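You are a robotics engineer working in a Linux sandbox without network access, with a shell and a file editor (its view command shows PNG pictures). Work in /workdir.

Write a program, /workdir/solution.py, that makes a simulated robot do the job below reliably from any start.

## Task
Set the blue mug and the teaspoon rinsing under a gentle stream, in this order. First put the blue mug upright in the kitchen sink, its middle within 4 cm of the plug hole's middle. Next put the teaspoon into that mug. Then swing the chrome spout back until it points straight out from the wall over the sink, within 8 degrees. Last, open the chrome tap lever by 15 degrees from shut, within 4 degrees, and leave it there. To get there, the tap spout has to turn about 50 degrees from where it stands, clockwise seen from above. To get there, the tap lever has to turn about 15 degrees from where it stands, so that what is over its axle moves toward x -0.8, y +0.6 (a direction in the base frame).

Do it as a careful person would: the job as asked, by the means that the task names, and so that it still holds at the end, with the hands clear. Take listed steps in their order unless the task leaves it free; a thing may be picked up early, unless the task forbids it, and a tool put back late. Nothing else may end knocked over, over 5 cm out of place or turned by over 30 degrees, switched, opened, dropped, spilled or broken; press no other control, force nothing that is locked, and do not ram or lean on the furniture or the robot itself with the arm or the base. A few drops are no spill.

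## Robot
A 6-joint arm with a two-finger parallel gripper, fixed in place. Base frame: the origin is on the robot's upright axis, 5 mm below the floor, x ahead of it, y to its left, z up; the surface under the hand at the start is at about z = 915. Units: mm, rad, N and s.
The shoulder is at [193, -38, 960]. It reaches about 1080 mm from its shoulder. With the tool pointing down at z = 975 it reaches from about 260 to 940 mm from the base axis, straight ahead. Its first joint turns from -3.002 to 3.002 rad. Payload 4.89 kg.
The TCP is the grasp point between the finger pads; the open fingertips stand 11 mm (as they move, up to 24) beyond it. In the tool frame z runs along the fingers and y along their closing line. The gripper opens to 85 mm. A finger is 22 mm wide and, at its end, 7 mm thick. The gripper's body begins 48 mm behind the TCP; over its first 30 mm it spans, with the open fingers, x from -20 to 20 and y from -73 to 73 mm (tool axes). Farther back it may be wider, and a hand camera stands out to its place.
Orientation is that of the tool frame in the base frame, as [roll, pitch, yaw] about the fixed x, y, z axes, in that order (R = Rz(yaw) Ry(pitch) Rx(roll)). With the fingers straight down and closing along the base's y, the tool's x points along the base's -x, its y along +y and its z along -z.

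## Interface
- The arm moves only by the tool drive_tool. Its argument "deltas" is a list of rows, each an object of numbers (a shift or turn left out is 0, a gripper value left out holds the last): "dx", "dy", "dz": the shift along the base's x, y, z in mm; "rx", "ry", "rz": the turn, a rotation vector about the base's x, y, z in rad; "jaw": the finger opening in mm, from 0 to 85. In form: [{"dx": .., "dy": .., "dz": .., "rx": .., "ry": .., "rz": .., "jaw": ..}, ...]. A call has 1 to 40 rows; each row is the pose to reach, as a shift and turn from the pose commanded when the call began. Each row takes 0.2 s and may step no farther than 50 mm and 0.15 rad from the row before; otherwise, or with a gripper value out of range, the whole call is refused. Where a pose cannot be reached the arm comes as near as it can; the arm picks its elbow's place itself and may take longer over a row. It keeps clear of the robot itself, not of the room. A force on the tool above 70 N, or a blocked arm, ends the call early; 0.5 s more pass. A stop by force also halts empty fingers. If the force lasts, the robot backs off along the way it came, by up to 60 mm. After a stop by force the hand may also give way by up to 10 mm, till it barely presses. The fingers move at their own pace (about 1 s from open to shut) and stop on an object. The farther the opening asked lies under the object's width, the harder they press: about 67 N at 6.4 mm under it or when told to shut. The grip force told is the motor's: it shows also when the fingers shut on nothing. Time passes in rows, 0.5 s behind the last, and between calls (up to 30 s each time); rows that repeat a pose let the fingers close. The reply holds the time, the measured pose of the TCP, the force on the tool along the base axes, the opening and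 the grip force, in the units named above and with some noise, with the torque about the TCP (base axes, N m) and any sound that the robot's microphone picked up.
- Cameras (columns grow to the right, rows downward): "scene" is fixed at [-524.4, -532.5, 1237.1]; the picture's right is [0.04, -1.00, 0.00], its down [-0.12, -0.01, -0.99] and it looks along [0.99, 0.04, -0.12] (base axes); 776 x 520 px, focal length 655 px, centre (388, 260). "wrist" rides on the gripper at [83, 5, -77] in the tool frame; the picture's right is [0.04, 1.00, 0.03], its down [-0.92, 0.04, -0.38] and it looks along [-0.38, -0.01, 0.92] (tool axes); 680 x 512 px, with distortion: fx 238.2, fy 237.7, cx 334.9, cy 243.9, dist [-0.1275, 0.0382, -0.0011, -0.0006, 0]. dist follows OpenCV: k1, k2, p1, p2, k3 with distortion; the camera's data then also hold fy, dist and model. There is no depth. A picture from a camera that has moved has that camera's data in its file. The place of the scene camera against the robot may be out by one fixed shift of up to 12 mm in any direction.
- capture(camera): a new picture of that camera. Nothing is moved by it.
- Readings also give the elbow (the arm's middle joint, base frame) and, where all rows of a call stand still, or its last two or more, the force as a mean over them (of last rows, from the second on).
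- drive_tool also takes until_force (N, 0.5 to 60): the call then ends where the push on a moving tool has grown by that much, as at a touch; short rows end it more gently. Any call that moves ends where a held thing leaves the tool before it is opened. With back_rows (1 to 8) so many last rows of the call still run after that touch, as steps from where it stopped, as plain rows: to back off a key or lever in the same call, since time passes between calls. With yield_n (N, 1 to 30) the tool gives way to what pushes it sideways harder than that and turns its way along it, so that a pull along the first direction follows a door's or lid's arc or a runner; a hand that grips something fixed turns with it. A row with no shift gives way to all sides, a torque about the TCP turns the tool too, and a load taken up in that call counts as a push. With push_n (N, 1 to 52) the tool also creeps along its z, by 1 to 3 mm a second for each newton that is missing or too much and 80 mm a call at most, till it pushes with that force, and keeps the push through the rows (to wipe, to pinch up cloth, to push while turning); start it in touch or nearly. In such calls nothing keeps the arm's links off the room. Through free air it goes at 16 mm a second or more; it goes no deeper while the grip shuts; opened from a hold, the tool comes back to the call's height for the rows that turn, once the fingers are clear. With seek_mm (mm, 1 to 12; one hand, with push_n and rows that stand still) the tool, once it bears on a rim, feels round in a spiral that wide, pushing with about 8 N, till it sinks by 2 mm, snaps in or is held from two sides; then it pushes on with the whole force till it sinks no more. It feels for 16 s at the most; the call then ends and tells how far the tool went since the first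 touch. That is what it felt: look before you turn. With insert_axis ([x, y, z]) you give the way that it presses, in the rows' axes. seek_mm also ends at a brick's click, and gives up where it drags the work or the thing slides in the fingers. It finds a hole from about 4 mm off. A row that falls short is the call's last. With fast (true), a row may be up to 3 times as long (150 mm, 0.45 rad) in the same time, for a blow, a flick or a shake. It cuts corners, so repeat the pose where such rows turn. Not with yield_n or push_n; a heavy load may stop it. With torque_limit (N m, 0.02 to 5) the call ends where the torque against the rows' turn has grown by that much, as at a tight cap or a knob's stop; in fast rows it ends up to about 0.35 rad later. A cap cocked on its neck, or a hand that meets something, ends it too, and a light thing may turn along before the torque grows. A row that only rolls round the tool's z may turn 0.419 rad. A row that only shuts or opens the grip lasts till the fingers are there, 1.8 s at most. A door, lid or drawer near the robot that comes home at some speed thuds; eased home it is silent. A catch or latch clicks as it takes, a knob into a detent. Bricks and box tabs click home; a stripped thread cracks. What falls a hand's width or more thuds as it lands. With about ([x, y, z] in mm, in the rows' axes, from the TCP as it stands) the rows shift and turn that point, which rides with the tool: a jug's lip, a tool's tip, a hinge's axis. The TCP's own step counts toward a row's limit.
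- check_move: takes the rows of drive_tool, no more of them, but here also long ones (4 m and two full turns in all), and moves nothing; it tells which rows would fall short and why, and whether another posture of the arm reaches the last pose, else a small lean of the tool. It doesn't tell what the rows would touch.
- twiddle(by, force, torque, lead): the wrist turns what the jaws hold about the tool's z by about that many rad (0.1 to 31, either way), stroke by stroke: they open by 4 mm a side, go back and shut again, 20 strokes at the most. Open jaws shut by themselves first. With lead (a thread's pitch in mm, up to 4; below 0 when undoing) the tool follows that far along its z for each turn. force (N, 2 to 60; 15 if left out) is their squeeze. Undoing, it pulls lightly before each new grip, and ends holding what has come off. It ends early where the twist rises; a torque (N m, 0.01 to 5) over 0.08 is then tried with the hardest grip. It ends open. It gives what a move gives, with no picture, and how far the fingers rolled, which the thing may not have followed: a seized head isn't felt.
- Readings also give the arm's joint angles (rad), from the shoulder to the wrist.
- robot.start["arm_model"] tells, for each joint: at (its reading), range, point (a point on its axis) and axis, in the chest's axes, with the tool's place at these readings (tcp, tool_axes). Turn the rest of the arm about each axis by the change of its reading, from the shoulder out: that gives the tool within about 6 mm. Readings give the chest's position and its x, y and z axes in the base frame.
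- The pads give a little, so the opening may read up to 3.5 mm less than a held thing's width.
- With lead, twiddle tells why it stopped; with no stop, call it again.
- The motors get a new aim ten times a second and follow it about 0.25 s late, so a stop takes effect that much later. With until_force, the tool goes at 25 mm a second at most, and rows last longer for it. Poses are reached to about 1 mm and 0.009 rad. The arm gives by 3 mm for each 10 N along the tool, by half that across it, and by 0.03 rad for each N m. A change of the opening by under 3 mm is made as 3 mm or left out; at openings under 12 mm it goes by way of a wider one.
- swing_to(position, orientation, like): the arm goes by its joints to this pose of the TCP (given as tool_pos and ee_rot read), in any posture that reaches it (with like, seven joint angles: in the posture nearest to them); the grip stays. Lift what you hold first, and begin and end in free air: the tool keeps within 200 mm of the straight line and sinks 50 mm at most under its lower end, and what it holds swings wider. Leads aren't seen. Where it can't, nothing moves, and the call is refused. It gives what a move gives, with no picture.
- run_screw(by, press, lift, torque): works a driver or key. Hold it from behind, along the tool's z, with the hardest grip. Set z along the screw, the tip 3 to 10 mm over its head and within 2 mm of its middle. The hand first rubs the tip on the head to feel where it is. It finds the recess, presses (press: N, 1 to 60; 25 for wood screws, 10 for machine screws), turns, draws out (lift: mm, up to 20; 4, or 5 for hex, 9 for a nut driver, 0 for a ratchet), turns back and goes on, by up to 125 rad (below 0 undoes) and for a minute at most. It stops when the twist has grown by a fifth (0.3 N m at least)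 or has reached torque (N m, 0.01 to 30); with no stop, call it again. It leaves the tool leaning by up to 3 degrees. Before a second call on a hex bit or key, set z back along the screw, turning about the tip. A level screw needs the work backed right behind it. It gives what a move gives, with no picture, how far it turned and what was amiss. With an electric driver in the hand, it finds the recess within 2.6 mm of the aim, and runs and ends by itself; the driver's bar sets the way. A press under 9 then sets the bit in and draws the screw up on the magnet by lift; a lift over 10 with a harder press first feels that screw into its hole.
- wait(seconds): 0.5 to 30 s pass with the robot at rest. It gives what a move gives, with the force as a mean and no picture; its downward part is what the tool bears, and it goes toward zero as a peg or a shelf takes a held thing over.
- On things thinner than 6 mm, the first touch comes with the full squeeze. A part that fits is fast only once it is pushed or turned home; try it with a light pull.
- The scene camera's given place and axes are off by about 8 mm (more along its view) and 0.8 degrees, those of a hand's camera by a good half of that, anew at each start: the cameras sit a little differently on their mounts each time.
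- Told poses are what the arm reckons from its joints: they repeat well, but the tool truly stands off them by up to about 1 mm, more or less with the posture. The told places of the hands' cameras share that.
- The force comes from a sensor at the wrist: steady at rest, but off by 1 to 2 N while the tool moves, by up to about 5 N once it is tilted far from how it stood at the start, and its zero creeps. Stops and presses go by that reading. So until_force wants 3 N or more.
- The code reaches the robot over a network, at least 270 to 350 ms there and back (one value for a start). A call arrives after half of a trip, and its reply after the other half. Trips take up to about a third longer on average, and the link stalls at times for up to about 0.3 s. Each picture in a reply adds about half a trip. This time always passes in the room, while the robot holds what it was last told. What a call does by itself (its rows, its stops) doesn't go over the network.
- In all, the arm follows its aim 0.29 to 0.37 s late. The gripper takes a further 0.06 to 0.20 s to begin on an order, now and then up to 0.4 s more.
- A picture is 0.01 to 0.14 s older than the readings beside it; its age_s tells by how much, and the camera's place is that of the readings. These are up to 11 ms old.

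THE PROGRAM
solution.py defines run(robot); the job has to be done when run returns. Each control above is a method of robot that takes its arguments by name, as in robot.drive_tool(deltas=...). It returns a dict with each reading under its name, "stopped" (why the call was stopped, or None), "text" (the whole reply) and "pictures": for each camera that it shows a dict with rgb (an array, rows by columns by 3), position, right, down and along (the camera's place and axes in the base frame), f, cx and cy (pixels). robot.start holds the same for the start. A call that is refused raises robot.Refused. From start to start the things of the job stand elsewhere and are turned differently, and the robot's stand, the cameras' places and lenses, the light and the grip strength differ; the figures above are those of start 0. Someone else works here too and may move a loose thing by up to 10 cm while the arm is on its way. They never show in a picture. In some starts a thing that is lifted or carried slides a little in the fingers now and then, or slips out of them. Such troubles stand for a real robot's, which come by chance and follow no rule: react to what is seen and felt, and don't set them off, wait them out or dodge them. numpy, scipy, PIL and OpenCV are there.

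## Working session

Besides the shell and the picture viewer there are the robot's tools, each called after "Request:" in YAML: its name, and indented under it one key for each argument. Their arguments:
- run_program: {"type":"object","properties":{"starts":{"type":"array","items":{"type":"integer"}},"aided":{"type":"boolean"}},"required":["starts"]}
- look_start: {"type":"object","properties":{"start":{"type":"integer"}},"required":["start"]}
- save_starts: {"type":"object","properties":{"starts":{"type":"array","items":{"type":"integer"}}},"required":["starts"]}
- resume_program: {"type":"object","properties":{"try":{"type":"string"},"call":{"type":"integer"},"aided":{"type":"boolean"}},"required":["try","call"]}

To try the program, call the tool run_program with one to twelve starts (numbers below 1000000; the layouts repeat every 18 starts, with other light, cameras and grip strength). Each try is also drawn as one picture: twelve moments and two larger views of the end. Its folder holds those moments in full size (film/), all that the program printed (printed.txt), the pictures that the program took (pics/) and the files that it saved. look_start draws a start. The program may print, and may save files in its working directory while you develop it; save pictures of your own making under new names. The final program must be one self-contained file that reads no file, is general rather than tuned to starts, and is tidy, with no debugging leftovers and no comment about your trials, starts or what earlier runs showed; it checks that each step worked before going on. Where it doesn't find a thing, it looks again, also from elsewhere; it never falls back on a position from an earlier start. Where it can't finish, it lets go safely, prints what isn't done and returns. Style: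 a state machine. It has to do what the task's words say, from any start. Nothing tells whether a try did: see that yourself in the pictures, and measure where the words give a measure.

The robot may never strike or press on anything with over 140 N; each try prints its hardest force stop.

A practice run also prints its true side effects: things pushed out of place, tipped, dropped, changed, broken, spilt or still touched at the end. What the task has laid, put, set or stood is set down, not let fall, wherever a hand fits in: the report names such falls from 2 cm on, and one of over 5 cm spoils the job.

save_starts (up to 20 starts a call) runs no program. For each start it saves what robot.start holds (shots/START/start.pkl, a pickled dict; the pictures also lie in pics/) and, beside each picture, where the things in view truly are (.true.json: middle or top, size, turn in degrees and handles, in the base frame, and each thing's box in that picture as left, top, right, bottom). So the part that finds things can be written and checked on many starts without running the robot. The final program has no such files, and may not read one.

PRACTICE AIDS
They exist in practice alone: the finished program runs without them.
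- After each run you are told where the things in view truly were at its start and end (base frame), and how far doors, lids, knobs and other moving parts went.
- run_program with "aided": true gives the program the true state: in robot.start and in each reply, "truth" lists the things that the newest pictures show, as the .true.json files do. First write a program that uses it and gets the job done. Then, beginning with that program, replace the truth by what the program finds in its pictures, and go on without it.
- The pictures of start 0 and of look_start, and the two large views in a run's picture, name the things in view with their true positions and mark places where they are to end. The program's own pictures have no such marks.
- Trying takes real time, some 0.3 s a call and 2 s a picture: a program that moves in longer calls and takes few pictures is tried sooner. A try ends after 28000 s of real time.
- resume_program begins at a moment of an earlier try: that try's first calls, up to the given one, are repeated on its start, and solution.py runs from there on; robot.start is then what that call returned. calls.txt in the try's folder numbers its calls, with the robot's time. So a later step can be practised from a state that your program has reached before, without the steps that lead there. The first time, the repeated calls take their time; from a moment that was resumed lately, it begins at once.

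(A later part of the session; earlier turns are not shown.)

```bash
cd /workdir && cat src/h_job.py
```

```text
# Survey poses as x, y, z, spin, lean and heading of the lean (degrees), over the sink and over the counter.
SINK_TOUR = [(-110, 20, 260, 0, 0, 0), (-70, 60, 270, 80, 0, 0)]
COUNTER_TOUR = [(20, 130, 280, 80, 25, 30), (50, 200, 300, 80, 30, 0), (-60, 340, 355, 80, 30, 0),
                (-150, 350, 340, 80, 0, 0), (-150, 470, 340, 80, 0, 0), (-150, 590, 340, 80, 0, 0),
                (-150, 700, 340, 80, 0, 0), (-190, 660, 340, 0, 0, 0), (-60, 620, 355, -80, 30, 0),
                (-60, 480, 355, -80, 30, 0), (-60, 340, 355, -80, 30, 0), (-190, 500, 340, 0, 0, 0),
                (-190, 350, 340, 0, 0, 0)]
# Places on the counter and in the sink that get a close look if the survey doesn't show the teaspoon.
SPOON_SEARCH = [(90, 350, 0), (-60, 350, 0), (-210, 350, 0), (-40, 100, FLOOR), (60, 100, FLOOR), (60, -100, FLOOR),
                (-40, -100, FLOOR), (-210, 520, 0), (-60, 520, 0), (90, 520, 0), (-60, 680, 0), (-210, 680, 0)]
RIM_JAW, SPOON_JAW, SPOUT_JAW, LEVER_JAW = 36.0, 30.0, 60.0, 30.0
# Grips on the teaspoon: the lean, the camera's side, and how far behind the spoon's middle.
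SPOON_GRIPS = grid(np.radians(np.arange(10, 56, 5)), [0, np.pi], [34, 50]).reshape(-1, 3).T
LEVER_GOAL = np.radians(15)
MOST_VISITS = 6


class State(enum.Enum):
    """Each value names the method of Job that carries the state out and returns the next state."""
    FIND_SINK = "find_sink"
    FIND_MUG = "find_mug"
    PICK_MUG = "pick_mug"
    PLACE_MUG = "place_mug"
    CHECK_MUG = "check_mug"
    FIND_SPOON = "find_spoon"
    PICK_SPOON = "pick_spoon"
    DRAG_SPOON = "drag_spoon"
    PLACE_SPOON = "place_spoon"
    CHECK_SPOON = "check_spoon"
    CHECK_SPOUT = "check_spout"
    SWING_SPOUT = "swing_spout"
    CHECK_LEVER = "check_lever"
    TURN_LEVER = "turn_lever"
    DONE = "done"


# Where the job goes on after a setback. States that aren't listed are simply tried again.
AFTER_SETBACK = {
    State.FIND_MUG: State.CHECK_MUG,
    State.PICK_MUG: State.CHECK_MUG,
    State.PLACE_MUG: State.CHECK_MUG,
    State.FIND_SPOON: State.CHECK_SPOON,
    State.PICK_SPOON: State.FIND_SPOON,
    State.DRAG_SPOON: State.FIND_SPOON,
    State.PLACE_SPOON: State.CHECK_SPOON,
    State.SWING_SPOUT: State.CHECK_SPOUT,
    State.TURN_LEVER: State.CHECK_LEVER,
}
STEPS = ["the blue mug into the sink", "the teaspoon into the mug", "the spout straight out", "the lever open"]


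class Job:
    def __init__(self, robot):
        self.robot = robot
        self.rig = Rig(robot.start)
        self.room = Room(self.rig)
        self.hand = Hand(robot, self.rig, self.room)
        self.fresh_views, self.footprints = [], None
        self.mug = self.spoon = self.spoon_hint = self.picked_at = None
        self.tap = Tap()
        self.steps_done = 0
        self.visits = collections.Counter()

    def run(self):
        state = State.FIND_SINK
        while state is not State.DONE and self.visits[state] < MOST_VISITS:
            self.visits[state] += 1
            DEBUG and note("STATE", state.name)  #DBG
            try:
                state = getattr(self, state.value)()
            except (Setback, self.robot.Refused) as setback:
                print(f"{state.value}: {setback}")
                DEBUG and (self.hand.look(), self.hand.robot.capture(camera="scene"))  #DBG
                self.let_go()
                state = AFTER_SETBACK.get(state, state)
        if self.footprints is not None:
            with contextlib.suppress(Setback, self.robot.Refused):
                self.hand.travel(make_pose([-170, 40, 260]))
        print("Done." if state is State.DONE else "Not done: " + "; ".join(STEPS[self.steps_done:]) + ".")

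    def let_go(self):
        """Set what is still held back down where it was taken, and get the fingers clear."""
        hand = self.hand
        with contextlib.suppress(Setback, self.robot.Refused):
            if hand.holding:
                hand.back_out()
                hand.travel(shifted(self.picked_at, 45 * UP))
                hand.feel([hand.pose, shifted(hand.pose, (FLOOR - hand.pose[2]) * UP)], 2.0, 5, np.inf)
        hand.load = None
        self.spoon_hint = np.r_[hand.pose[:2], FLOOR * (np.abs(hand.pose[:2]) < MOUTH).all()]
        with contextlib.suppress(Setback, self.robot.Refused):
            if hand.jaw < OPEN:
                hand.grip(max(hand.jaw, min(hand.width + 24, SPOUT_JAW)))
                hand.back_out()

    # Getting to know the place

    def tour(self, stops, visit):
        """Views from the stops that can be reached; each visit looks from a little elsewhere."""
        aside = 35 * heading(2.4 * visit) * (visit > 1)
        return [self.hand.look() for stop in stops
                if self.hand.travel(make_pose(stop[:3] + aside, *np.radians(stop[3:])), OPEN)]

    def look_round(self):
        """Views from where the hand is, turning and leaning it more and more."""
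        hand = self.hand
        yield hand.look()
        home = hand.pose
        for spin, lean in np.radians([(40, 0), (-40, 0), (-40, 25), (40, 25), (100, 25), (-100, 25)]):
            pose = make_pose(home[:3], home[5] + spin, lean, -self.rig.frame.yaw)
            if hand.allowed([pose]):
                hand.follow([pose])
                yield hand.look()

    def find_sink(self):
        rig, visit, views = self.rig, self.visits[State.FIND_SINK], []
        for view in self.look_round():
            views = views[-1:] + [view]
            score, frame = search_sink(views)
            DEBUG and note("search", score)  #DBG
            if score > 0.35:
                break
        else:
            raise Setback("the sink isn't in sight")
        rig.frame = frame
        over_sink = self.tour(SINK_TOUR, visit)
        if not over_sink:
            raise Setback("there is no clear way to the sink")
        score, frame = search_sink(over_sink)
        DEBUG and note("search", score)  #DBG
        if score < 0.35:
            raise Setback("the sink isn't where it seemed to be")
        rig.frame = frame
        views = self.tour(COUNTER_TOUR, visit)
        if not (len(views) > 5 and calibrate(rig, over_sink + views) and refine_sink(rig, over_sink + views)):
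            raise Setback("the pictures don't agree on the sink")
        balance_white(rig, views)
        self.fresh_views = views
        self.measure_spout()
        return State.FIND_MUG

    def survey(self, visit):
        """Map the counter as it is now, and return the views of it."""
        views, self.fresh_views = self.fresh_views or self.tour(COUNTER_TOUR, visit), []
        if len(views) <= 5:
            raise Setback("the counter can't be looked over")
        heights, self.footprints = map_clutter(views)
        self.room.set_clutter(heights)
        DEBUG and trace("map", heights, self.footprints)  #DBG
        return views

    def grasp(self, thing, widest):
        """Shut the fingers on a thing, and note that it now rides with the tool."""
        hand = self.hand
        hand.grip(0.0)
        if not 2.5 < hand.width < widest:
            raise Setback(f"the fingers shut to {hand.width:.1f} mm")
        self.picked_at, balls = hand.pose, thing.balls()
        hand.load = np.c_[(balls[:, :3] - hand.pose[:3]) @ tool_axes(hand.pose), balls[:, 3]]

    # The mug

    def find_mug(self):
        views = self.survey(self.visits[State.FIND_MUG])
        cells = grid(MAP_X, MAP_Y, [0])[:, :, 0]
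        mug = search_mug(views, cells[ndimage.maximum_filter(self.room.heights, 11) >= min(50, self.room.heights.max())])
        DEBUG and note(mug)  #DBG
        if mug.score < 0.4:
            raise Setback("no upright blue mug is in sight")
        near = np.linalg.norm(cells[:, :, None, :2] - mug.balls()[:, :2], axis=-1).min(-1) < 45
        self.room.set_clutter(self.room.heights * ~(near & (self.room.heights < mug.height + 22)))
        self.mug = self.room.mug = mug
        return State.PICK_MUG

    def pick_mug(self):
        """Take the mug from above by its wall, one finger inside."""
        hand, mug = self.hand, self.mug
        sides, flips, leans = grid(np.radians(np.arange(45, 316, 15)) + mug.handle, [-np.pi / 2, np.pi / 2],
                                   np.radians([-15, 0, 15])).reshape(-1, 3).T
        walls = mug.foot + (mug.radius - 2.5) * heading(sides) + (mug.height - 6) * UP
        grips = make_pose(walls, sides + flips, leans, sides + flips)
        plans = hand.plans(*(shifted(grips, z * UP) for z in (75, 38, 0)))
        dislike = 40 * np.abs(leans) + 3 * np.abs(np.sin(sides - mug.handle))
        self.room.mug = None
        order = hand.choose(plans, RIM_JAW, dislike, enough=35.0)
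        self.room.mug = mug
        k = hand.approach(plans, order, (OPEN, RIM_JAW), "the mug")
        hand.grip(RIM_JAW)
        hand.follow(plans[k, 1:2])
        seen = fit_mug([hand.look()], mug, 21)
        DEBUG and note(seen)  #DBG
        if seen.score < 0.3 or np.linalg.norm(seen.foot - mug.foot) > 12:
            raise Setback("the mug is no longer there")
        plan = shifted(plans[k], seen.foot - mug.foot)
        self.mug = replace(mug, foot=seen.foot)
        hand.follow(plan[1:], 5.0, until_force=8)
        self.grasp(self.mug, 12)
        self.room.mug = None
        hand.follow([shifted(hand.pose, 45 * UP)], 10.0)
        lifted = fit_mug([hand.look()], replace(self.mug, foot=seen.foot + 45 * UP), 15)
        DEBUG and note("lifted", lifted)  #DBG
        if not hand.holding or lifted.score < 0.2:
            raise Setback("the mug didn't come up with the hand")
        return State.PLACE_MUG

    def place_mug(self):
        hand, foot = self.hand, self.mug.foot
        ends = np.array([shifted(swung(self.picked_at, foot, turn * UP), DRAIN - foot)
                         for turn in np.radians(np.arange(0, 360, 15))])
        plans = hand.plans(*(shifted(ends, z * UP) for z in (215, 120, 35)))
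        k = hand.approach(plans, hand.choose(plans, 0.0, 0.0, enough=45.0, touching=True), [0.0], "the plug hole")
        hand.follow(plans[k, 2:])
        hand.feel([shifted(plans[k, 2], -down * UP) for down in (20, 50)], 2.0, 7, 48)
        DEBUG and note("mug down", hand.pose - plans[k, 2])  #DBG
        hand.follow([shifted(hand.pose, -1.5 * UP)])
        hand.grip(RIM_JAW)
        hand.load = None
        hand.follow([shifted(hand.pose, 80 * UP)])
        return State.CHECK_MUG

    def look_into_sink(self):
        """Views of the sink's floor, and the state that deals with the mug unless it stands on the plug hole."""
        views = [self.hand.look_at(DRAIN + 70 * UP, 240, 0.5, toward) for toward in (0.4, -1.2)]
        mug = search_mug(views, level_grid(-135, 136, -180, 181, CELL, FLOOR).reshape(-1, 3))
        DEBUG and note(mug)  #DBG
        self.steps_done, self.room.mug = 0, None
        if mug.score < 0.25:
            return views, State.FIND_MUG
        self.mug = self.room.mug = fit_mug(views, replace(self.mug or mug, foot=mug.foot), 6)
        middles = self.mug.foot + np.outer([0, 19], heading(self.mug.handle))
        if np.linalg.norm(middles - DRAIN, axis=1).max() > 34:
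            return views, State.PICK_MUG
        self.steps_done = 1
        return views, None

    def check_mug(self):
        # If the mug isn't in the sink, it may now stand anywhere on the counter.
        self.room.set_clutter(np.maximum(self.room.heights, Mug.height * ON_COUNTER))
        self.spoon_hint = None
        return self.look_into_sink()[1] or State.FIND_SPOON

    # The teaspoon

    def taken_up(self, points):
        """Whether each point is off the counter and the sink's floor, or under something that stands there."""
        if points[..., 2].mean() < FLOOR / 2:
            return (np.abs(points[..., :2]) > BOWL - 10).any(-1) | (self.room.to_mug(points) < 8)
        cells = np.moveaxis(points[..., :2] - [MAP_X[0], MAP_Y[0]], -1, 0) / CELL
        gaps = ndimage.map_coordinates(ndimage.distance_transform_edt(~self.footprints), cells, order=1, mode="nearest")
        return (gaps * CELL < 11) | (points[..., 0] < COUNTER_FRONT + 7) | (points[..., 1] < MAP_Y[0])

    def spoon_places(self):
        """Points where the teaspoon may lie, the likeliest first."""
        hint, self.spoon_hint = self.spoon_hint, None
        if hint is not None:
            yield hint
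        views = self.survey(self.visits[State.FIND_SPOON])
        guesses = search_spoons(views, (-300, 220, 270, 720), 0.0, self.taken_up)
        DEBUG and note("guess", *guesses)  #DBG
        yield from (guess.middle for guess in guesses if guess.score > 0.15)
        yield from np.array(SPOON_SEARCH, float)

    def find_spoon(self):
        for place in self.spoon_places():
            views = [self.hand.look_at(place, 200, 0.3, toward) for toward in (2.0, 0.6)]
            bounds = np.repeat(place[:2], 2) + np.tile([-110, 110], 2)
            guesses = search_spoons(views, bounds, place[2], self.taken_up)
            guess, spoon = max(((guess, fit_spoon(views, guess)) for guess in guesses),
                               key=lambda pair: pair[0].score + pair[1].score)
            DEBUG and note("close", guess, spoon)  #DBG
            if guess.score > 0.18 and guess.score + spoon.score > 0.43:
                self.spoon = spoon
                return State.PICK_SPOON
        raise Setback("no teaspoon is in sight")

    def spoon_plans(self, spoon):
        """Ways to take the handle by its edges, leaning toward the bowl so that the spoon can hang down later."""
        leans, flips, backs = SPOON_GRIPS
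        grips = on_fingertips(spoon.middle - np.outer(backs, heading(spoon.yaw)), leans, spoon.yaw, flips, SPOON_JAW)
        return self.hand.plans(backed(shifted(grips, 20 * UP), 40), shifted(grips, 20 * UP), grips)

    def pick_spoon(self):
        hand, plans = self.hand, self.spoon_plans(self.spoon)
        leans, _, backs = SPOON_GRIPS
        order = hand.choose(plans, SPOON_JAW, 20 * np.abs(leans - 0.65) + 0.3 * backs, touching=True)
        try:
            k = hand.approach(plans, order, (70.0, 50.0, SPOON_JAW), "the teaspoon")
        except NoWay:
            return State.DRAG_SPOON
        seen = fit_spoon([hand.look()], self.spoon)
        DEBUG and note(seen)  #DBG
        if seen.score < 0.2:
            raise Setback("the teaspoon is no longer there")
        self.spoon, plan = seen, self.spoon_plans(seen)[k]
        hand.grip(SPOON_JAW)
        hand.feel([plan[1], shifted(plan[2], 7 * UP), shifted(plan[2], -10 * UP)], 1.0, 4, 17)
        DEBUG and note("touch", hand.pose - plan[2])  #DBG
        hand.follow([shifted(hand.pose, 1.0 * UP)])
        self.grasp(self.spoon, 14)
        hand.follow(plan[1::-1], 10.0)
        DEBUG and hand.look()  #DBG
        if not hand.holding:
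            raise Setback("the teaspoon didn't come up with the hand")
        return State.PLACE_SPOON

    def drag_spoon(self):
        """Slide a spoon that can't be gripped where it lies to a freer spot, under the shut fingertips."""
        hand, spoon = self.hand, self.spoon

        def merit(way):
            length = np.linalg.norm(way)
            swept = spoon.balls()[:, :3] + np.linspace(0, 1 + 25 / length, 10)[:, None, None] * way
            if np.diff(self.taken_up(swept).sum(1)).max() > 0:
                return -np.inf
            grips = self.spoon_plans(replace(spoon, middle=spoon.middle + way))[:, -1]
            return min(self.room.clearance(grips, SPOON_JAW, touching=True).min(1).max(), 30) - 0.1 * length

        ways = np.multiply.outer([40, 70, 100], heading(np.radians(np.arange(0, 360, 20)))).reshape(-1, 3)
        way = max(ways, key=merit)
        DEBUG and note("drag", way, merit(way))  #DBG
        if merit(way) == -np.inf:
            raise NoWay("there is no room to slide the teaspoon")
        leans, towards, flips, alongs = grid(np.radians([5, 15, 30, 45]), np.radians(np.arange(0, 360, 20)),
                                             [0, np.pi], [-55, -25, 8]).reshape(-1, 4).T
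        spots = spoon.middle + np.outer(alongs, heading(spoon.yaw)) + np.outer(spoon_top(alongs), UP)
        presses = on_fingertips(spots, leans, towards, flips, 0.0)
        plans = hand.plans(backed(presses, 50), shifted(presses, 12 * UP), presses, shifted(presses, way / 2),
                           shifted(presses, way), backed(shifted(presses, way), 50))
        order = hand.choose(plans, 0.0, 10 * leans + 0.1 * np.abs(alongs - 8), touching=True)
        plan = plans[hand.approach(plans, order, [0.0], "the teaspoon")]
        hand.feel([plan[1], shifted(plan[2], -14 * UP)], 1.0, 4, 26)
        DEBUG and note("press", hand.pose - plan[2])  #DBG
        pressing = shifted(hand.pose, -2 * UP)
        hand.follow([pressing, shifted(pressing, way)], 5.0, until_force=25)
        hand.follow(plan[-1:], 10.0)
        self.spoon_hint = spoon.middle + way
        return State.FIND_SPOON

    def place_spoon(self):
        """Stand the spoon in the mug, bowl first, and let go once it bears on the bottom."""
        hand, mug, tip, yaw = self.hand, self.mug, self.spoon.tip(), self.spoon.yaw
        slopes, towards = grid(np.radians([60, 68, 76]), np.radians(np.arange(-180, 180, 15))).reshape(-1, 2).T
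        upended = np.array([swung(swung(self.picked_at, tip, slope * heading(yaw + np.pi / 2)), tip,
                                  wrap(toward - yaw) * UP) for slope, toward in zip(slopes, towards)])
        aside = (35 / np.tan(slopes))[:, None] * heading(towards)
        plans = hand.plans(*(shifted(upended, mug.foot + share * aside + z * UP - tip) for share, z in
                             ((0, 215), (0, mug.height + 30), (0, mug.height - 25), (1, 20), (1, 5))))
        order = hand.choose(plans, SPOON_JAW, 40 * np.abs(slopes - 1.3), touching=True)
        plan = plans[hand.approach(plans, order, [0.0], "the mug in the sink")]
        hand.follow(plan[1:2])
        DEBUG and hand.look()  #DBG
        hand.feel([*plan[2:4], shifted(plan[4], -12 * UP)], 2.0, 3, 47)
        DEBUG and note("spoon down", hand.pose - plan[4])  #DBG
        hand.grip(SPOON_JAW)
        hand.load = None
        hand.follow([backed(hand.pose, 45), shifted(backed(hand.pose, 45), 70 * UP)], 10.0)
        return State.CHECK_SPOON

    def check_spoon(self):
        views, back_to = self.look_into_sink()
        if back_to:
            return back_to
        views.append(self.hand.look_at(self.mug.foot + 70 * UP, 240, 0.1, 0.0))
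        DEBUG and note("bottom", bottom_contrast(views, self.mug))  #DBG
        if bottom_contrast(views, self.mug) < 0.6:
            return State.FIND_SPOON
        self.steps_done = 2
        return State.CHECK_SPOUT

    # The tap

    def keep_tap(self, tap, part):
        DEBUG and note(tap, np.degrees(getattr(tap, part)))  #DBG
        if tap.score < 0.15:
            raise Setback(f"the {part} isn't in sight")
        self.tap = tap
        self.room.set_tap([tap])

    def measure_spout(self):
        aside = 0.1 * np.sin(2.4 * self.visits[State.CHECK_SPOUT])
        views = [self.hand.look_at([170, -40, 250], 330, 1.15, toward + aside, np.pi / 2) for toward in (-0.6, 0.0, 0.6)]
        self.keep_tap(fit_spout(views, self.tap), "spout")

    def turn_part(self, part, goal, grips, dislike, centre, axis, jaws, slack):
        """Grip the spout or the lever in one of the given poses and turn it about its axis to the goal."""
        hand, tap = self.hand, self.tap
        turn = goal - getattr(tap, part)
        after = replace(tap, **{part: goal})
        arcs = [np.array([swung(grip, centre, share * turn * axis) for grip in grips]) for share in np.linspace(0, 1, 7)]
        plans = hand.plans(backed(grips, 55), *arcs, backed(arcs[-1], 55))
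        self.room.set_tap([after], without=part)
        order = hand.choose(plans, jaws[0], dislike)
        self.room.set_tap([tap])
        plan = plans[hand.approach(plans, order, jaws[:1], f"the {part}")]
        self.room.set_tap([replace(tap, **{part: goal - share * turn}) for share in np.linspace(0, 1, 7)])
        hand.follow(plan[1:2], 5.0, until_force=10)
        hand.grip(jaws[1])
        if hand.width < 5 or hand.reading["finger_force"] < 5:
            raise Setback(f"the fingers missed the {part}")
        hand.follow(plan[2:-1], 8.0)
        hand.catch_up(plan[-2], np.cross(np.sign(turn) * axis, plan[-2, :3] - centre), slack)
        hand.grip(jaws[0])
        hand.follow(plan[-1:], 10.0)
        self.room.set_tap([after])

    def check_spout(self):
        self.measure_spout()
        if abs(self.tap.spout) > np.radians(3.5):
            return State.SWING_SPOUT
        self.steps_done = 3
        return State.CHECK_LEVER

    def swing_spout(self):
        tap = self.tap
        leans, towards, flips = grid(np.radians([55, 65, 75]), tap.spout + np.radians(np.arange(-45, 46, 15)),
                                     [0, np.pi]).reshape(-1, 3).T
        grips = make_pose(tap.spout_grip(), towards + flips, leans, towards)
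        self.turn_part("spout", 0.0, grips, 10 * np.abs(leans - 1.15) + 8 * np.abs(towards - tap.spout + 0.4),
                       np.array(tap.foot), UP, (SPOUT_JAW, 19.0), slack=6.0)
        return State.CHECK_SPOUT

    def check_lever(self):
        aside = 0.08 * np.sin(2.4 * self.visits[State.CHECK_LEVER])
        towards = sorted((-1.1, -0.75, 0.3), reverse=bool(self.hand.pose[1] < 0))
        views = [self.hand.look_at([225, -60, 115], 260, 1.1, toward + aside) for toward in towards]
        self.keep_tap(fit_lever(views, self.tap), "lever")
        if abs(self.tap.lever - LEVER_GOAL) > np.radians(2.3):
            return State.TURN_LEVER
        return State.DONE

    def turn_lever(self):
        tap = self.tap
        leans, towards, flips = grid(np.radians([40, 50, 60]), np.radians(np.arange(0, 46, 7.5)),
                                     [0, np.pi]).reshape(-1, 3).T
        grips = backed(make_pose(tap.lever_line(82.0), towards + flips, leans, towards), 6)
        self.turn_part("lever", LEVER_GOAL, grips, 10 * np.abs(leans - 0.9) + 8 * np.abs(towards - 0.4),
                       np.array(tap.axle), np.array([0, -1.0, 0]), (LEVER_JAW, 0.0), slack=1.0)
        return State.CHECK_LEVER


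def run(robot):
    Job(robot).run()
```

```bash
cd /workdir && cat src/a_head.py src/f_plan.py src/g_hand.py; cat sh.sh ed.py
```

```text
"""Rinse the blue mug and the teaspoon: mug into the sink, spoon into the mug, spout, lever."""
import collections
import contextlib
import enum
import itertools
from dataclasses import dataclass, replace

import cv2
import numpy as np
from scipy import ndimage, optimize, spatial
from scipy.spatial.transform import Rotation

UP = np.array([0.0, 0.0, 1.0])
OPEN = 85.0

# The sink unit in its own frame (mm): origin over the bowl's middle at counter height, x toward the wall.
COUNTER_GUESS = 912.0
MOUTH, MOUTH_CORNER = np.array([184.0, 229.0]), 52.0
BOWL, FLOOR = np.array([173.0, 218.0]), -170.0
RIM_FRONT, RIM_BACK, RIM_SIDE = -225.0, 283.0, 268.0
COUNTER_FRONT, WALL = -315.0, 305.0
DRAIN = np.array([30.0, 0.0, FLOOR])

# The counter left of the sink is mapped from pictures; the arm keeps out of the boxes around it.
CELL, TALLEST, FAR = 6.0, 310.0, 5000.0
MAP_X, MAP_Y = np.arange(-330, 301, CELL), np.arange(240, 841, CELL)
ON_COUNTER = np.outer(MAP_X > COUNTER_FRONT, MAP_Y > RIM_SIDE)
KEEP_OUT = [((WALL, -FAR, -FAR), (FAR, FAR, FAR)),
            ((-70, -FAR, 590), (FAR, FAR, FAR)),
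            ((COUNTER_FRONT, -FAR, -FAR), (FAR, -RIM_SIDE - 20, TALLEST)),
            ((COUNTER_FRONT, MAP_Y[-1], -FAR), (FAR, FAR, TALLEST))]

# The robot: where its first two axes meet (base frame), and balls that fill its hand (tool frame).
SHOULDER = (60.0, 0.0, 960.0)
HAND_BALLS = np.array([(0, 0, -115, 41), (0, 0, -150, 42), (0, 0, -190, 44), (0, 0, -228, 46), (0, 0, -264, 46),
                       (-44, 0, -80, 20), (-44, 0, -100, 20), (55, 0, -108, 16)], float)


def heading(angle):
    """Level unit vector(s) at this angle from the x axis."""
    return np.stack([np.cos(angle), np.sin(angle), np.zeros_like(angle)], -1)


def wrap(angle):
    return (angle + np.pi) % (2 * np.pi) - np.pi


def about_z(angle):
    return Rotation.from_rotvec(np.multiply.outer(angle, UP)).as_matrix()


def grid(*axes):
    """All combinations of the axes' values, with the coordinates last."""
    return np.stack(np.meshgrid(*axes, indexing="ij"), -1).astype(float)


def level_grid(x0, x1, y0, y1, step, z=0.0):
    return grid(np.arange(x0, x1, step), np.arange(y0, y1, step), [z])[:, :, 0]


def blur(image, sigma):
    return cv2.GaussianBlur(image.astype(np.float32), (0, 0), sigma)


def descend(misfit, start, step):
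    """The nearest minimum of a function whose unknowns are all in about millimetres."""
    simplex = start + np.r_[np.zeros((1, len(start))), step * np.eye(len(start))]
    return optimize.minimize(misfit, start, method="Nelder-Mead",
                             options=dict(initial_simplex=simplex, xatol=0.1, fatol=1e-3)).x


def fingertip(jaw):
    """How far the fingertips stand beyond the TCP at this opening."""
    return np.sqrt(57.0 ** 2 - (jaw / 2 - 6.0) ** 2) - 33.0


def gripper_balls(jaw):
    """Balls (x, y, z, radius; tool frame) that fill the fingers and the palm."""
    half, tip = jaw / 2, fingertip(jaw)
    side = [(x, half + 4, tip - back, 6) for x in (-6, 6) for back in (5, 14)]
    side += [(0, half + 8, tip - 27, 12), (0, half + 13, tip - 44, 17), (0, half * 0.6 + 34, tip - 64, 17),
             (0, half * 0.3 + 44, -68, 17), (0, 46, -85, 17), (0, half * 0.5 + 12, -48, 20)]
    return np.array(side + [(x, -y, z, r) for x, y, z, r in side] + [(0, 0, -84, 37)], float)


# A pose is (x, y, z, tilt x, tilt y, spin) in the sink frame: the tool points down, is spun about
# the upright (at 0 its camera is away from the wall) and is then tilted by a level rotation vector.

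def make_pose(point, spin=0.0, lean=0.0, toward=0.0):
    """Pose(s) with the fingers leaning from straight down toward a heading."""
    spin, lean, toward, *point = np.broadcast_arrays(spin, lean, toward, *np.moveaxis(np.asarray(point, float), -1, 0))
    return np.stack([*point, lean * np.sin(toward), -lean * np.cos(toward), spin], -1)


def tool_axes(poses):
    return Rotation.from_rotvec(poses[..., 3:] * [1, 1, 0]).as_matrix() @ about_z(poses[..., 5]) * [-1, 1, -1]


def pose_from(point, axes):
    pose = make_pose(point, 0.0, np.arccos(np.clip(-axes[2, 2], -1, 1)), np.arctan2(axes[1, 2], axes[0, 2]))
    spun = tool_axes(pose).T @ axes
    pose[5] = np.arctan2(spun[0, 1], spun[0, 0])
    return pose


def shifted(poses, by):
    return poses + np.concatenate([by, np.zeros(np.shape(by))], -1)


def backed(poses, distance):
    return shifted(poses, -distance * tool_axes(poses)[..., 2])


def swung(pose, centre, turn):
    """The pose after a rigid turn (a rotation vector) about a point."""
    rotation = Rotation.from_rotvec(turn).as_matrix()
    after = pose_from(centre + rotation @ (pose[:3] - centre), rotation @ tool_axes(pose))
    after[5] = pose[5] + wrap(after[5] - pose[5])
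    return after


def on_fingertips(points, lean, toward, flip, jaw):
    """Leaning poses with the fingertips' lowest edge at these points; flip is 0 or half a turn of spin."""
    poses = make_pose(points, toward + flip, lean, toward)
    axes = tool_axes(poses)
    return shifted(poses, -11 * np.cos(flip)[:, None] * axes[..., 0] - fingertip(jaw) * axes[..., 2])


def steps_through(corners, stride=40.0):
    """Poses along straight legs, at most a stride (mm) and a matching turn apart, without the first."""
    poses = []
    for start, end in zip(corners, corners[1:]):
        way = end - start
        count = int(max(np.linalg.norm(way[:3]), 330 * (np.hypot(way[3], way[4]) + abs(way[5]))) / stride) + 1
        poses += [start + way * k / count for k in range(1, count + 1)]
    return np.array(poses)


class Posture:
    """The arm's links at an array of poses, elbow up."""
    UPPER, FORE, OFFSET, WRIST, HAND = 425.0, 392.0, 134.0, 100.0, 242.0

    def __init__(self, frame, poses):
        axes = tool_axes(poses)
        shoulder = frame.local(SHOULDER)
        self.wrist = poses[:, :3] - self.HAND * axes[..., 2]
        dx, dy, _ = (self.wrist - shoulder).T
        bearing = np.arctan2(dy, dx) - np.arcsin(np.minimum(self.OFFSET / np.hypot(dx, dy), 1))
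        ahead, self.left = heading(bearing), heading(bearing + np.pi / 2)
        link = np.cross(axes[..., 2], self.left)
        bend = np.linalg.norm(link, axis=1)
        self.link = link / (bend[:, None] + 1e-9)
        self.forearm_end = self.wrist - self.WRIST * self.link - self.OFFSET * self.left
        out, up = ((self.forearm_end - shoulder) * ahead).sum(1), self.forearm_end[:, 2] - shoulder[2]
        span = np.hypot(out, up)
        rise = np.arctan2(up, out) + np.arccos(np.clip(
            (span ** 2 + self.UPPER ** 2 - self.FORE ** 2) / (2 * span * self.UPPER), -1, 1))
        self.elbow = shoulder + self.UPPER * (np.cos(rise)[:, None] * ahead + np.outer(np.sin(rise), UP))
        roll = np.arctan2((axes[..., 1] * self.link).sum(1), -(axes[..., 0] * self.link).sum(1))
        self.roll = bearing - poses[:, 5] + wrap(roll - bearing + poses[:, 5])
        self.reached = (span < 800) & (span > 200) & (out > 60) & (bend > 0.3) & (np.abs(self.roll) < 2.98)

    def balls(self):
        """Centres (pose, ball, 3) and radii of balls that fill the wrist and the forearm."""
        knuckle = self.wrist - self.WRIST * self.link
        centres = [knuckle + k * self.link for k in (60, 20, -22)] + [knuckle - k * self.left for k in (40, 80, 120, 156)]
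        centres += [self.forearm_end + k * (self.elbow - self.forearm_end) for k in np.linspace(0.1, 1, 9)]
        return np.stack(centres, 1), np.array([47.0] * 14 + [55, 65])


def unwound(frame, poses):
    """The same poses with the spin that the last joint's range allows."""
    roll = Posture(frame, np.atleast_2d(poses)).roll.reshape(np.shape(poses)[:-1])
    return poses + np.multiply.outer(roll - wrap(roll), np.eye(6)[5])


def beyond_box(points, low, high):
    """Signed distance from a box."""
    gaps = np.maximum(np.array(low) - points, points - np.array(high))
    return np.linalg.norm(np.maximum(gaps, 0), axis=-1) + np.minimum(gaps.max(-1), 0)


class Room:
    """Distances from the robot to the furniture, the tap and the things on the counter."""
    PAD = 20

    def __init__(self, rig):
        self.rig = rig
        self.mug = None
        self.set_clutter(ON_COUNTER * TALLEST)
        self.set_tap([Tap(spout=angle) for angle in np.radians(np.arange(0, 61, 10))])

    def set_clutter(self, heights):
        self.heights = heights
        free = np.pad(heights, self.PAD)[..., None] <= np.arange(0, 480, CELL)
        self.to_clutter = np.float32(ndimage.distance_transform_edt(free) - 0.5) * CELL

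    def set_tap(self, taps, without=None):
        """The tap in all these positions, with its stream; the part that is to be gripped is left out."""
        lines = []
        for tap in taps:
            lines += [tap.riser_line(), (tap.foot + grid([-10, 10], np.arange(-60, 11, 10), [20, 40, 60])).reshape(-1, 3)]
            lines += [tap.spout_line()] * (without != "spout") + [tap.lever_line()] * (without != "lever")
            if tap.lever > np.radians(3):
                lines.append(tap.spout_grip() - np.outer(np.arange(40, 400, 10), UP))
        self.tap_points = spatial.cKDTree(np.concatenate(lines))

    def to_counter(self, points):
        corner = np.abs(points[..., :2]) - (BOWL + 5 - MOUTH_CORNER)
        in_bowl = MOUTH_CORNER - np.linalg.norm(np.maximum(corner, 0), axis=-1) - np.minimum(corner.max(-1), 0)
        beside, above = np.maximum(in_bowl, COUNTER_FRONT - points[..., 0]), points[..., 2] - 3
        outside = np.hypot(np.maximum(beside, 0), np.maximum(above, 0)) + np.minimum(np.maximum(beside, above), 0)
        return np.minimum(outside, points[..., 2] - FLOOR)

    def to_mug(self, points):
        if self.mug is None:
            return np.inf
        balls = self.mug.balls()
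        return spatial.cKDTree(balls[:, :3]).query(points, distance_upper_bound=150)[0] - balls[0, 3]

    def to_rest(self, points):
        cells = (points - [MAP_X[0], MAP_Y[0], 0]) / CELL + [self.PAD, self.PAD, 0]
        gaps = [ndimage.map_coordinates(self.to_clutter, np.moveaxis(cells, -1, 0), order=1, mode="nearest"),
                self.tap_points.query(points, distance_upper_bound=150)[0] - 13]
        return np.min(gaps + [beyond_box(points, *box) for box in KEEP_OUT], 0)

    def clearance(self, poses, jaw, load=None, touching=False):
        """Free distance of each ball of the robot and its load at each pose; -999 if out of reach.

        With touching, the fingers may be on the counter, on the sink's floor or at the mug."""
        camera = self.rig.eye - 12 * self.rig.eye_axes[2] + self.rig.mount_error[:3] @ self.rig.eye_axes
        balls = np.vstack([gripper_balls(jaw), HAND_BALLS, np.r_[camera, 24]] + ([] if load is None else [load]))
        posture = Posture(self.rig.frame, poses)
        arm_centres, arm_radii = posture.balls()
        centres = np.concatenate([poses[:, None, :3] + balls[:, :3] @ tool_axes(poses).swapaxes(1, 2), arm_centres], 1)
        to_work = np.minimum(self.to_counter(centres), self.to_mug(centres))
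        if touching:
            to_work[:, np.flatnonzero(balls[:, 2] > -35)] += 100
        gaps = np.minimum(to_work, self.to_rest(centres)) - np.r_[balls[:, 3], arm_radii]
        return np.where(posture.reached[:, None], gaps, -999.0)

    def routes(self, start, goal, jaw, load):
        """Clear ways from one pose to another as lists of corner poses, the best first."""
        ends = self.clearance(np.array([start, goal]), jaw, load)
        wanted = np.minimum(ends.min(0), 30.0)

        def judged(corners, least):
            poses = steps_through(corners, 22.0)
            gaps = self.clearance(poses, jaw, load)
            if (gaps < np.minimum(wanted - 2, np.minimum(0.7 * wanted, least))).any():
                return np.inf
            return 22.0 * len(poses) + 25 * np.maximum(wanted - gaps, 0).max() + poses[:, 2].max()

        def raised(pose, z, x):
            return np.r_[min(pose[0], x), pose[1], max(pose[2], z), pose[3:]]

        def detour(*spans):
            back = random.uniform(0, 250) * random.integers(2)
            return [start, *(start + (goal - start) * random.uniform(*span)
                             + random.normal([-back, 0, 50, 0, 0, 0], [70, 60, 90, 0.25, 0.25, 0.25])
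                             for span in spans), goal]

        random = np.random.default_rng(0)
        plain = [[start, goal]] + [[start, raised(start, z, x), raised(goal, z, x), goal]
                                   for z in (70, 130, 180, 230, 280, 345) for x in (np.inf, -40, -150)]
        plain += [[start, np.r_[a[:3], b[3:]], goal] for a, b in ((start, goal), (goal, start))]
        plain += [[start, np.r_[a[:2], b[2], a[3:]], goal] for a, b in ((start, goal), (goal, start))]
        if (self.clearance(steps_through(plain[0], 15.0), jaw, load) > wanted - 3).all():
            yield plain.pop(0)
        for batch in range(5):
            options = plain if batch == 0 else []
            options += [detour((0, 1)) for _ in range(40)] + [detour((0, 0.4), (0.6, 1)) for _ in range(40 * batch)]
            costs = [judged(corners, 15.0 - 2 * batch) for corners in options]
            yield from (options[k] for k in np.argsort(costs)[:8] if np.isfinite(costs[k]))


class Setback(Exception):
    """A step didn't work; the text says what happened."""


class NoWay(Setback):
    """The hand can't get to where a step needs it."""


class Hand:
    """Moves the tool in the sink frame and takes its pictures."""

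    def __init__(self, robot, rig, room):
        self.robot, self.rig, self.room = robot, rig, room
        self.reading = robot.start
        self.jaw = float(np.clip(self.width, 0, OPEN))
        self.load = None

    @property
    def width(self):
        return self.reading["gripper_width"]

    @property
    def holding(self):
        return self.load is not None and self.width > 1.5

    @property
    def pose(self):
        frame = self.rig.frame
        axes = frame.axes.T @ Rotation.from_euler("xyz", self.reading["ee_rot"]).as_matrix()
        return unwound(frame, pose_from(frame.local(self.reading["tool_pos"]), axes))

    def rows(self, poses):
        """Rows of drive_tool that lead through these poses."""
        here, to_base = self.pose, self.rig.frame.axes.T
        turns = Rotation.from_matrix(tool_axes(poses) @ tool_axes(here).T).as_rotvec()
        moves = np.c_[(poses[:, :3] - here[:3]) @ to_base, turns @ to_base, np.full(len(poses), self.jaw)]
        return [dict(zip(("dx", "dy", "dz", "rx", "ry", "rz", "jaw"), move)) for move in moves.tolist()]

    def drive(self, poses, **options):
        """Go through the poses. Returns why the robot stopped early, or None."""
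        for part in np.array_split(poses, (len(poses) + 39) // 40):
            self.reading = self.robot.drive_tool(deltas=self.rows(part), **options)
            DEBUG and trace_move(self, part, options)  #DBG
            if self.reading["stopped"]:
                return self.reading["stopped"]
            if np.linalg.norm(self.pose[:3] - part[-1, :3]) > 20:
                raise Setback("the arm fell short of its aim")
        return None

    def follow(self, corners, stride=20.0, **options):
        """Go in straight legs through corner poses, expecting no contact."""
        corners = [self.pose, *corners]
        stopped = self.drive(steps_through(corners, stride), **options)
        if stopped:
            raise Setback(stopped)

    def catch_up(self, goal, direction, slack):
        """The arm gives under a load: push on in this direction until the tool lags by less than the slack."""
        direction = direction / np.linalg.norm(direction)
        for gain in (1.2, 2.0, 2.0):
            lag = (goal - self.pose)[:3] @ direction
            if lag < slack or np.linalg.norm(self.reading["force"]) > 50:
                return
            self.follow([shifted(self.pose, gain * lag * direction)], 3.0)

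    def feel(self, corners, stride, force, within):
        """Go through corner poses, the last leg in short strides, until something is touched near the end."""
        poses = np.r_[steps_through([self.pose, *corners[:-1]], 5.0), steps_through(corners[-2:], stride)]
        stopped = self.drive(poses, until_force=force) or "nothing was felt where a surface should be"
        if "as was asked" not in stopped:
            raise Setback(stopped)
        if np.linalg.norm(self.pose[:3] - corners[-1][:3]) > within:
            raise Setback("something was in the way")

    def back_out(self):
        """Draw the fingers back along themselves from whatever they are around, as far as there is room."""
        poses = backed(self.pose, np.array([[0.0], [20], [40], [60]]))
        gaps = self.room.clearance(poses, self.jaw, touching=True).min(1)
        clear = np.cumprod(gaps >= min(gaps[0], 8.0)).sum()
        self.drive(steps_through([self.pose, poses[clear - 1]], 10.0))

    def grip(self, jaw):
        if abs(jaw - self.jaw) > 1:
            self.jaw = jaw
            self.drive(np.tile(self.pose, (3, 1)))

    def allowed(self, corners):
        """Whether the arm gets through these poses without meeting the robot itself or a joint's end."""
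        poses = steps_through([self.pose, *corners])
        poses = poses[::-1][::(len(poses) + 39) // 40][::-1]
        return "fall short" not in self.robot.check_move(deltas=self.rows(poses))["text"]

    def travel(self, goal, jaw=None, then=()):
        """Go to a pose by a clear way, if the arm can go on from there through the poses in then."""
        jaw = self.jaw if jaw is None else jaw
        goal = unwound(self.rig.frame, goal)
        if self.room.clearance(goal[None], jaw, self.load).min() < 0:
            return False
        if jaw < self.jaw:
            self.grip(jaw)
        routes = self.room.routes(self.pose, goal, jaw, self.load)
        for corners in itertools.islice(routes, 3 if len(then) else 24):
            if self.allowed(corners[1:] + list(then)):
                self.follow(corners[1:], 40.0 if self.load is None else 25.0)
                self.grip(jaw)
                return True
        return False

    def choose(self, plans, jaw, dislike, enough=25.0, touching=False):
        """Numbers of the plans (plan, step, pose) that keep clear, the best first."""
        gaps = self.room.clearance(plans.reshape(-1, 6), jaw, self.load if not touching else None, touching)
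        gaps = gaps.reshape(len(plans), -1).min(1)
        merit = np.minimum(gaps, enough) - dislike - 1.5 * np.abs(plans[:, 0, 5] - self.pose[5])
        order = [k for k in np.argsort(-merit) if gaps[k] > 2]
        DEBUG and note("choose", len(order), len(plans), gaps.max(), *((gaps[order[0]], plans[order[0], -1]) if order else ()))  #DBG
        return [order[k] for k in (0, 1, 3, 6, 10, 16, 25, 40, 60) if k < len(order)]

    def approach(self, plans, order, jaws, what):
        """Travel to the first pose of the best plan that can be reached, and return its number."""
        for k in order:
            if any(self.travel(plans[k, 0], jaw, plans[k, 1:]) for jaw in jaws):
                return k
        raise NoWay(f"there is no clear way to {what}")

    def plans(self, *steps):
        """Arrays of poses stacked into plans, all steps on the first one's turn of the last joint."""
        turn = unwound(self.rig.frame, steps[0]) - steps[0]
        return np.stack(steps, 1) + turn[:, None]

    def look(self):
        view = View(self.rig, self.robot.capture(camera="wrist")["pictures"]["wrist"], np.clip(self.width, 0, OPEN))
        DEBUG and trace_view(self, view)  #DBG
        return view

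    def look_at(self, target, distance, lean, toward, side=None):
        """A view of a point from about this direction; side is the wanted spin from the heading."""
        leans, towards, spins, distances = grid(
            np.clip(lean + np.radians([-20, -10, 0, 10, 20]), 0, 1.4), toward + np.radians(np.arange(-45, 46, 15)),
            np.radians(np.arange(0, 360, 30)), distance * np.array([1, 1.25, 1.6])).reshape(-1, 4).T
        poses = make_pose(target, towards + spins, leans, towards)
        sight = np.min([self.room.to_rest(backed(poses, back)[:, :3]) for back in (90, 130, 170)], 0)
        poses = shifted(backed(poses, distances[:, None]), -tool_axes(poses) @ self.rig.eye)
        dislike = 30 * np.abs(leans - lean) + 30 * np.abs(towards - toward) * np.sin(lean) + 20 * distances / distance
        dislike += np.maximum(25 - sight, 0)
        if side is not None:
            dislike += 40 * np.abs(wrap(spins - side))
        plans = self.plans(poses)
        self.approach(plans, self.choose(plans, OPEN, dislike, enough=30.0), [OPEN], "a place to look from")
        return self.look()
#!/bin/bash
# usage: sh.sh run from to
sed -n "/$2/,/$3/p" runs/$1/notes.txt | grep -v "^choose.* 1260 \|jaw 85.0\|jaw 70.0" | sed 's/the force on the tool changed.*/TOUCH/; s/; the commanded pose.*//; s/  */ /g' | awk '/^ view/{v=$2;next} {if(v!="")printf "v%s ", v; v=""; print}' | cut -c1-170
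def sub(f,a,b):
    import glob
    f=glob.glob('/workdir/src/'+f+'*')[0]
    s=open(f).read(); assert s.count(a)==1,(f,a,s.count(a)); open(f,'w').write(s.replace(a,b))
```

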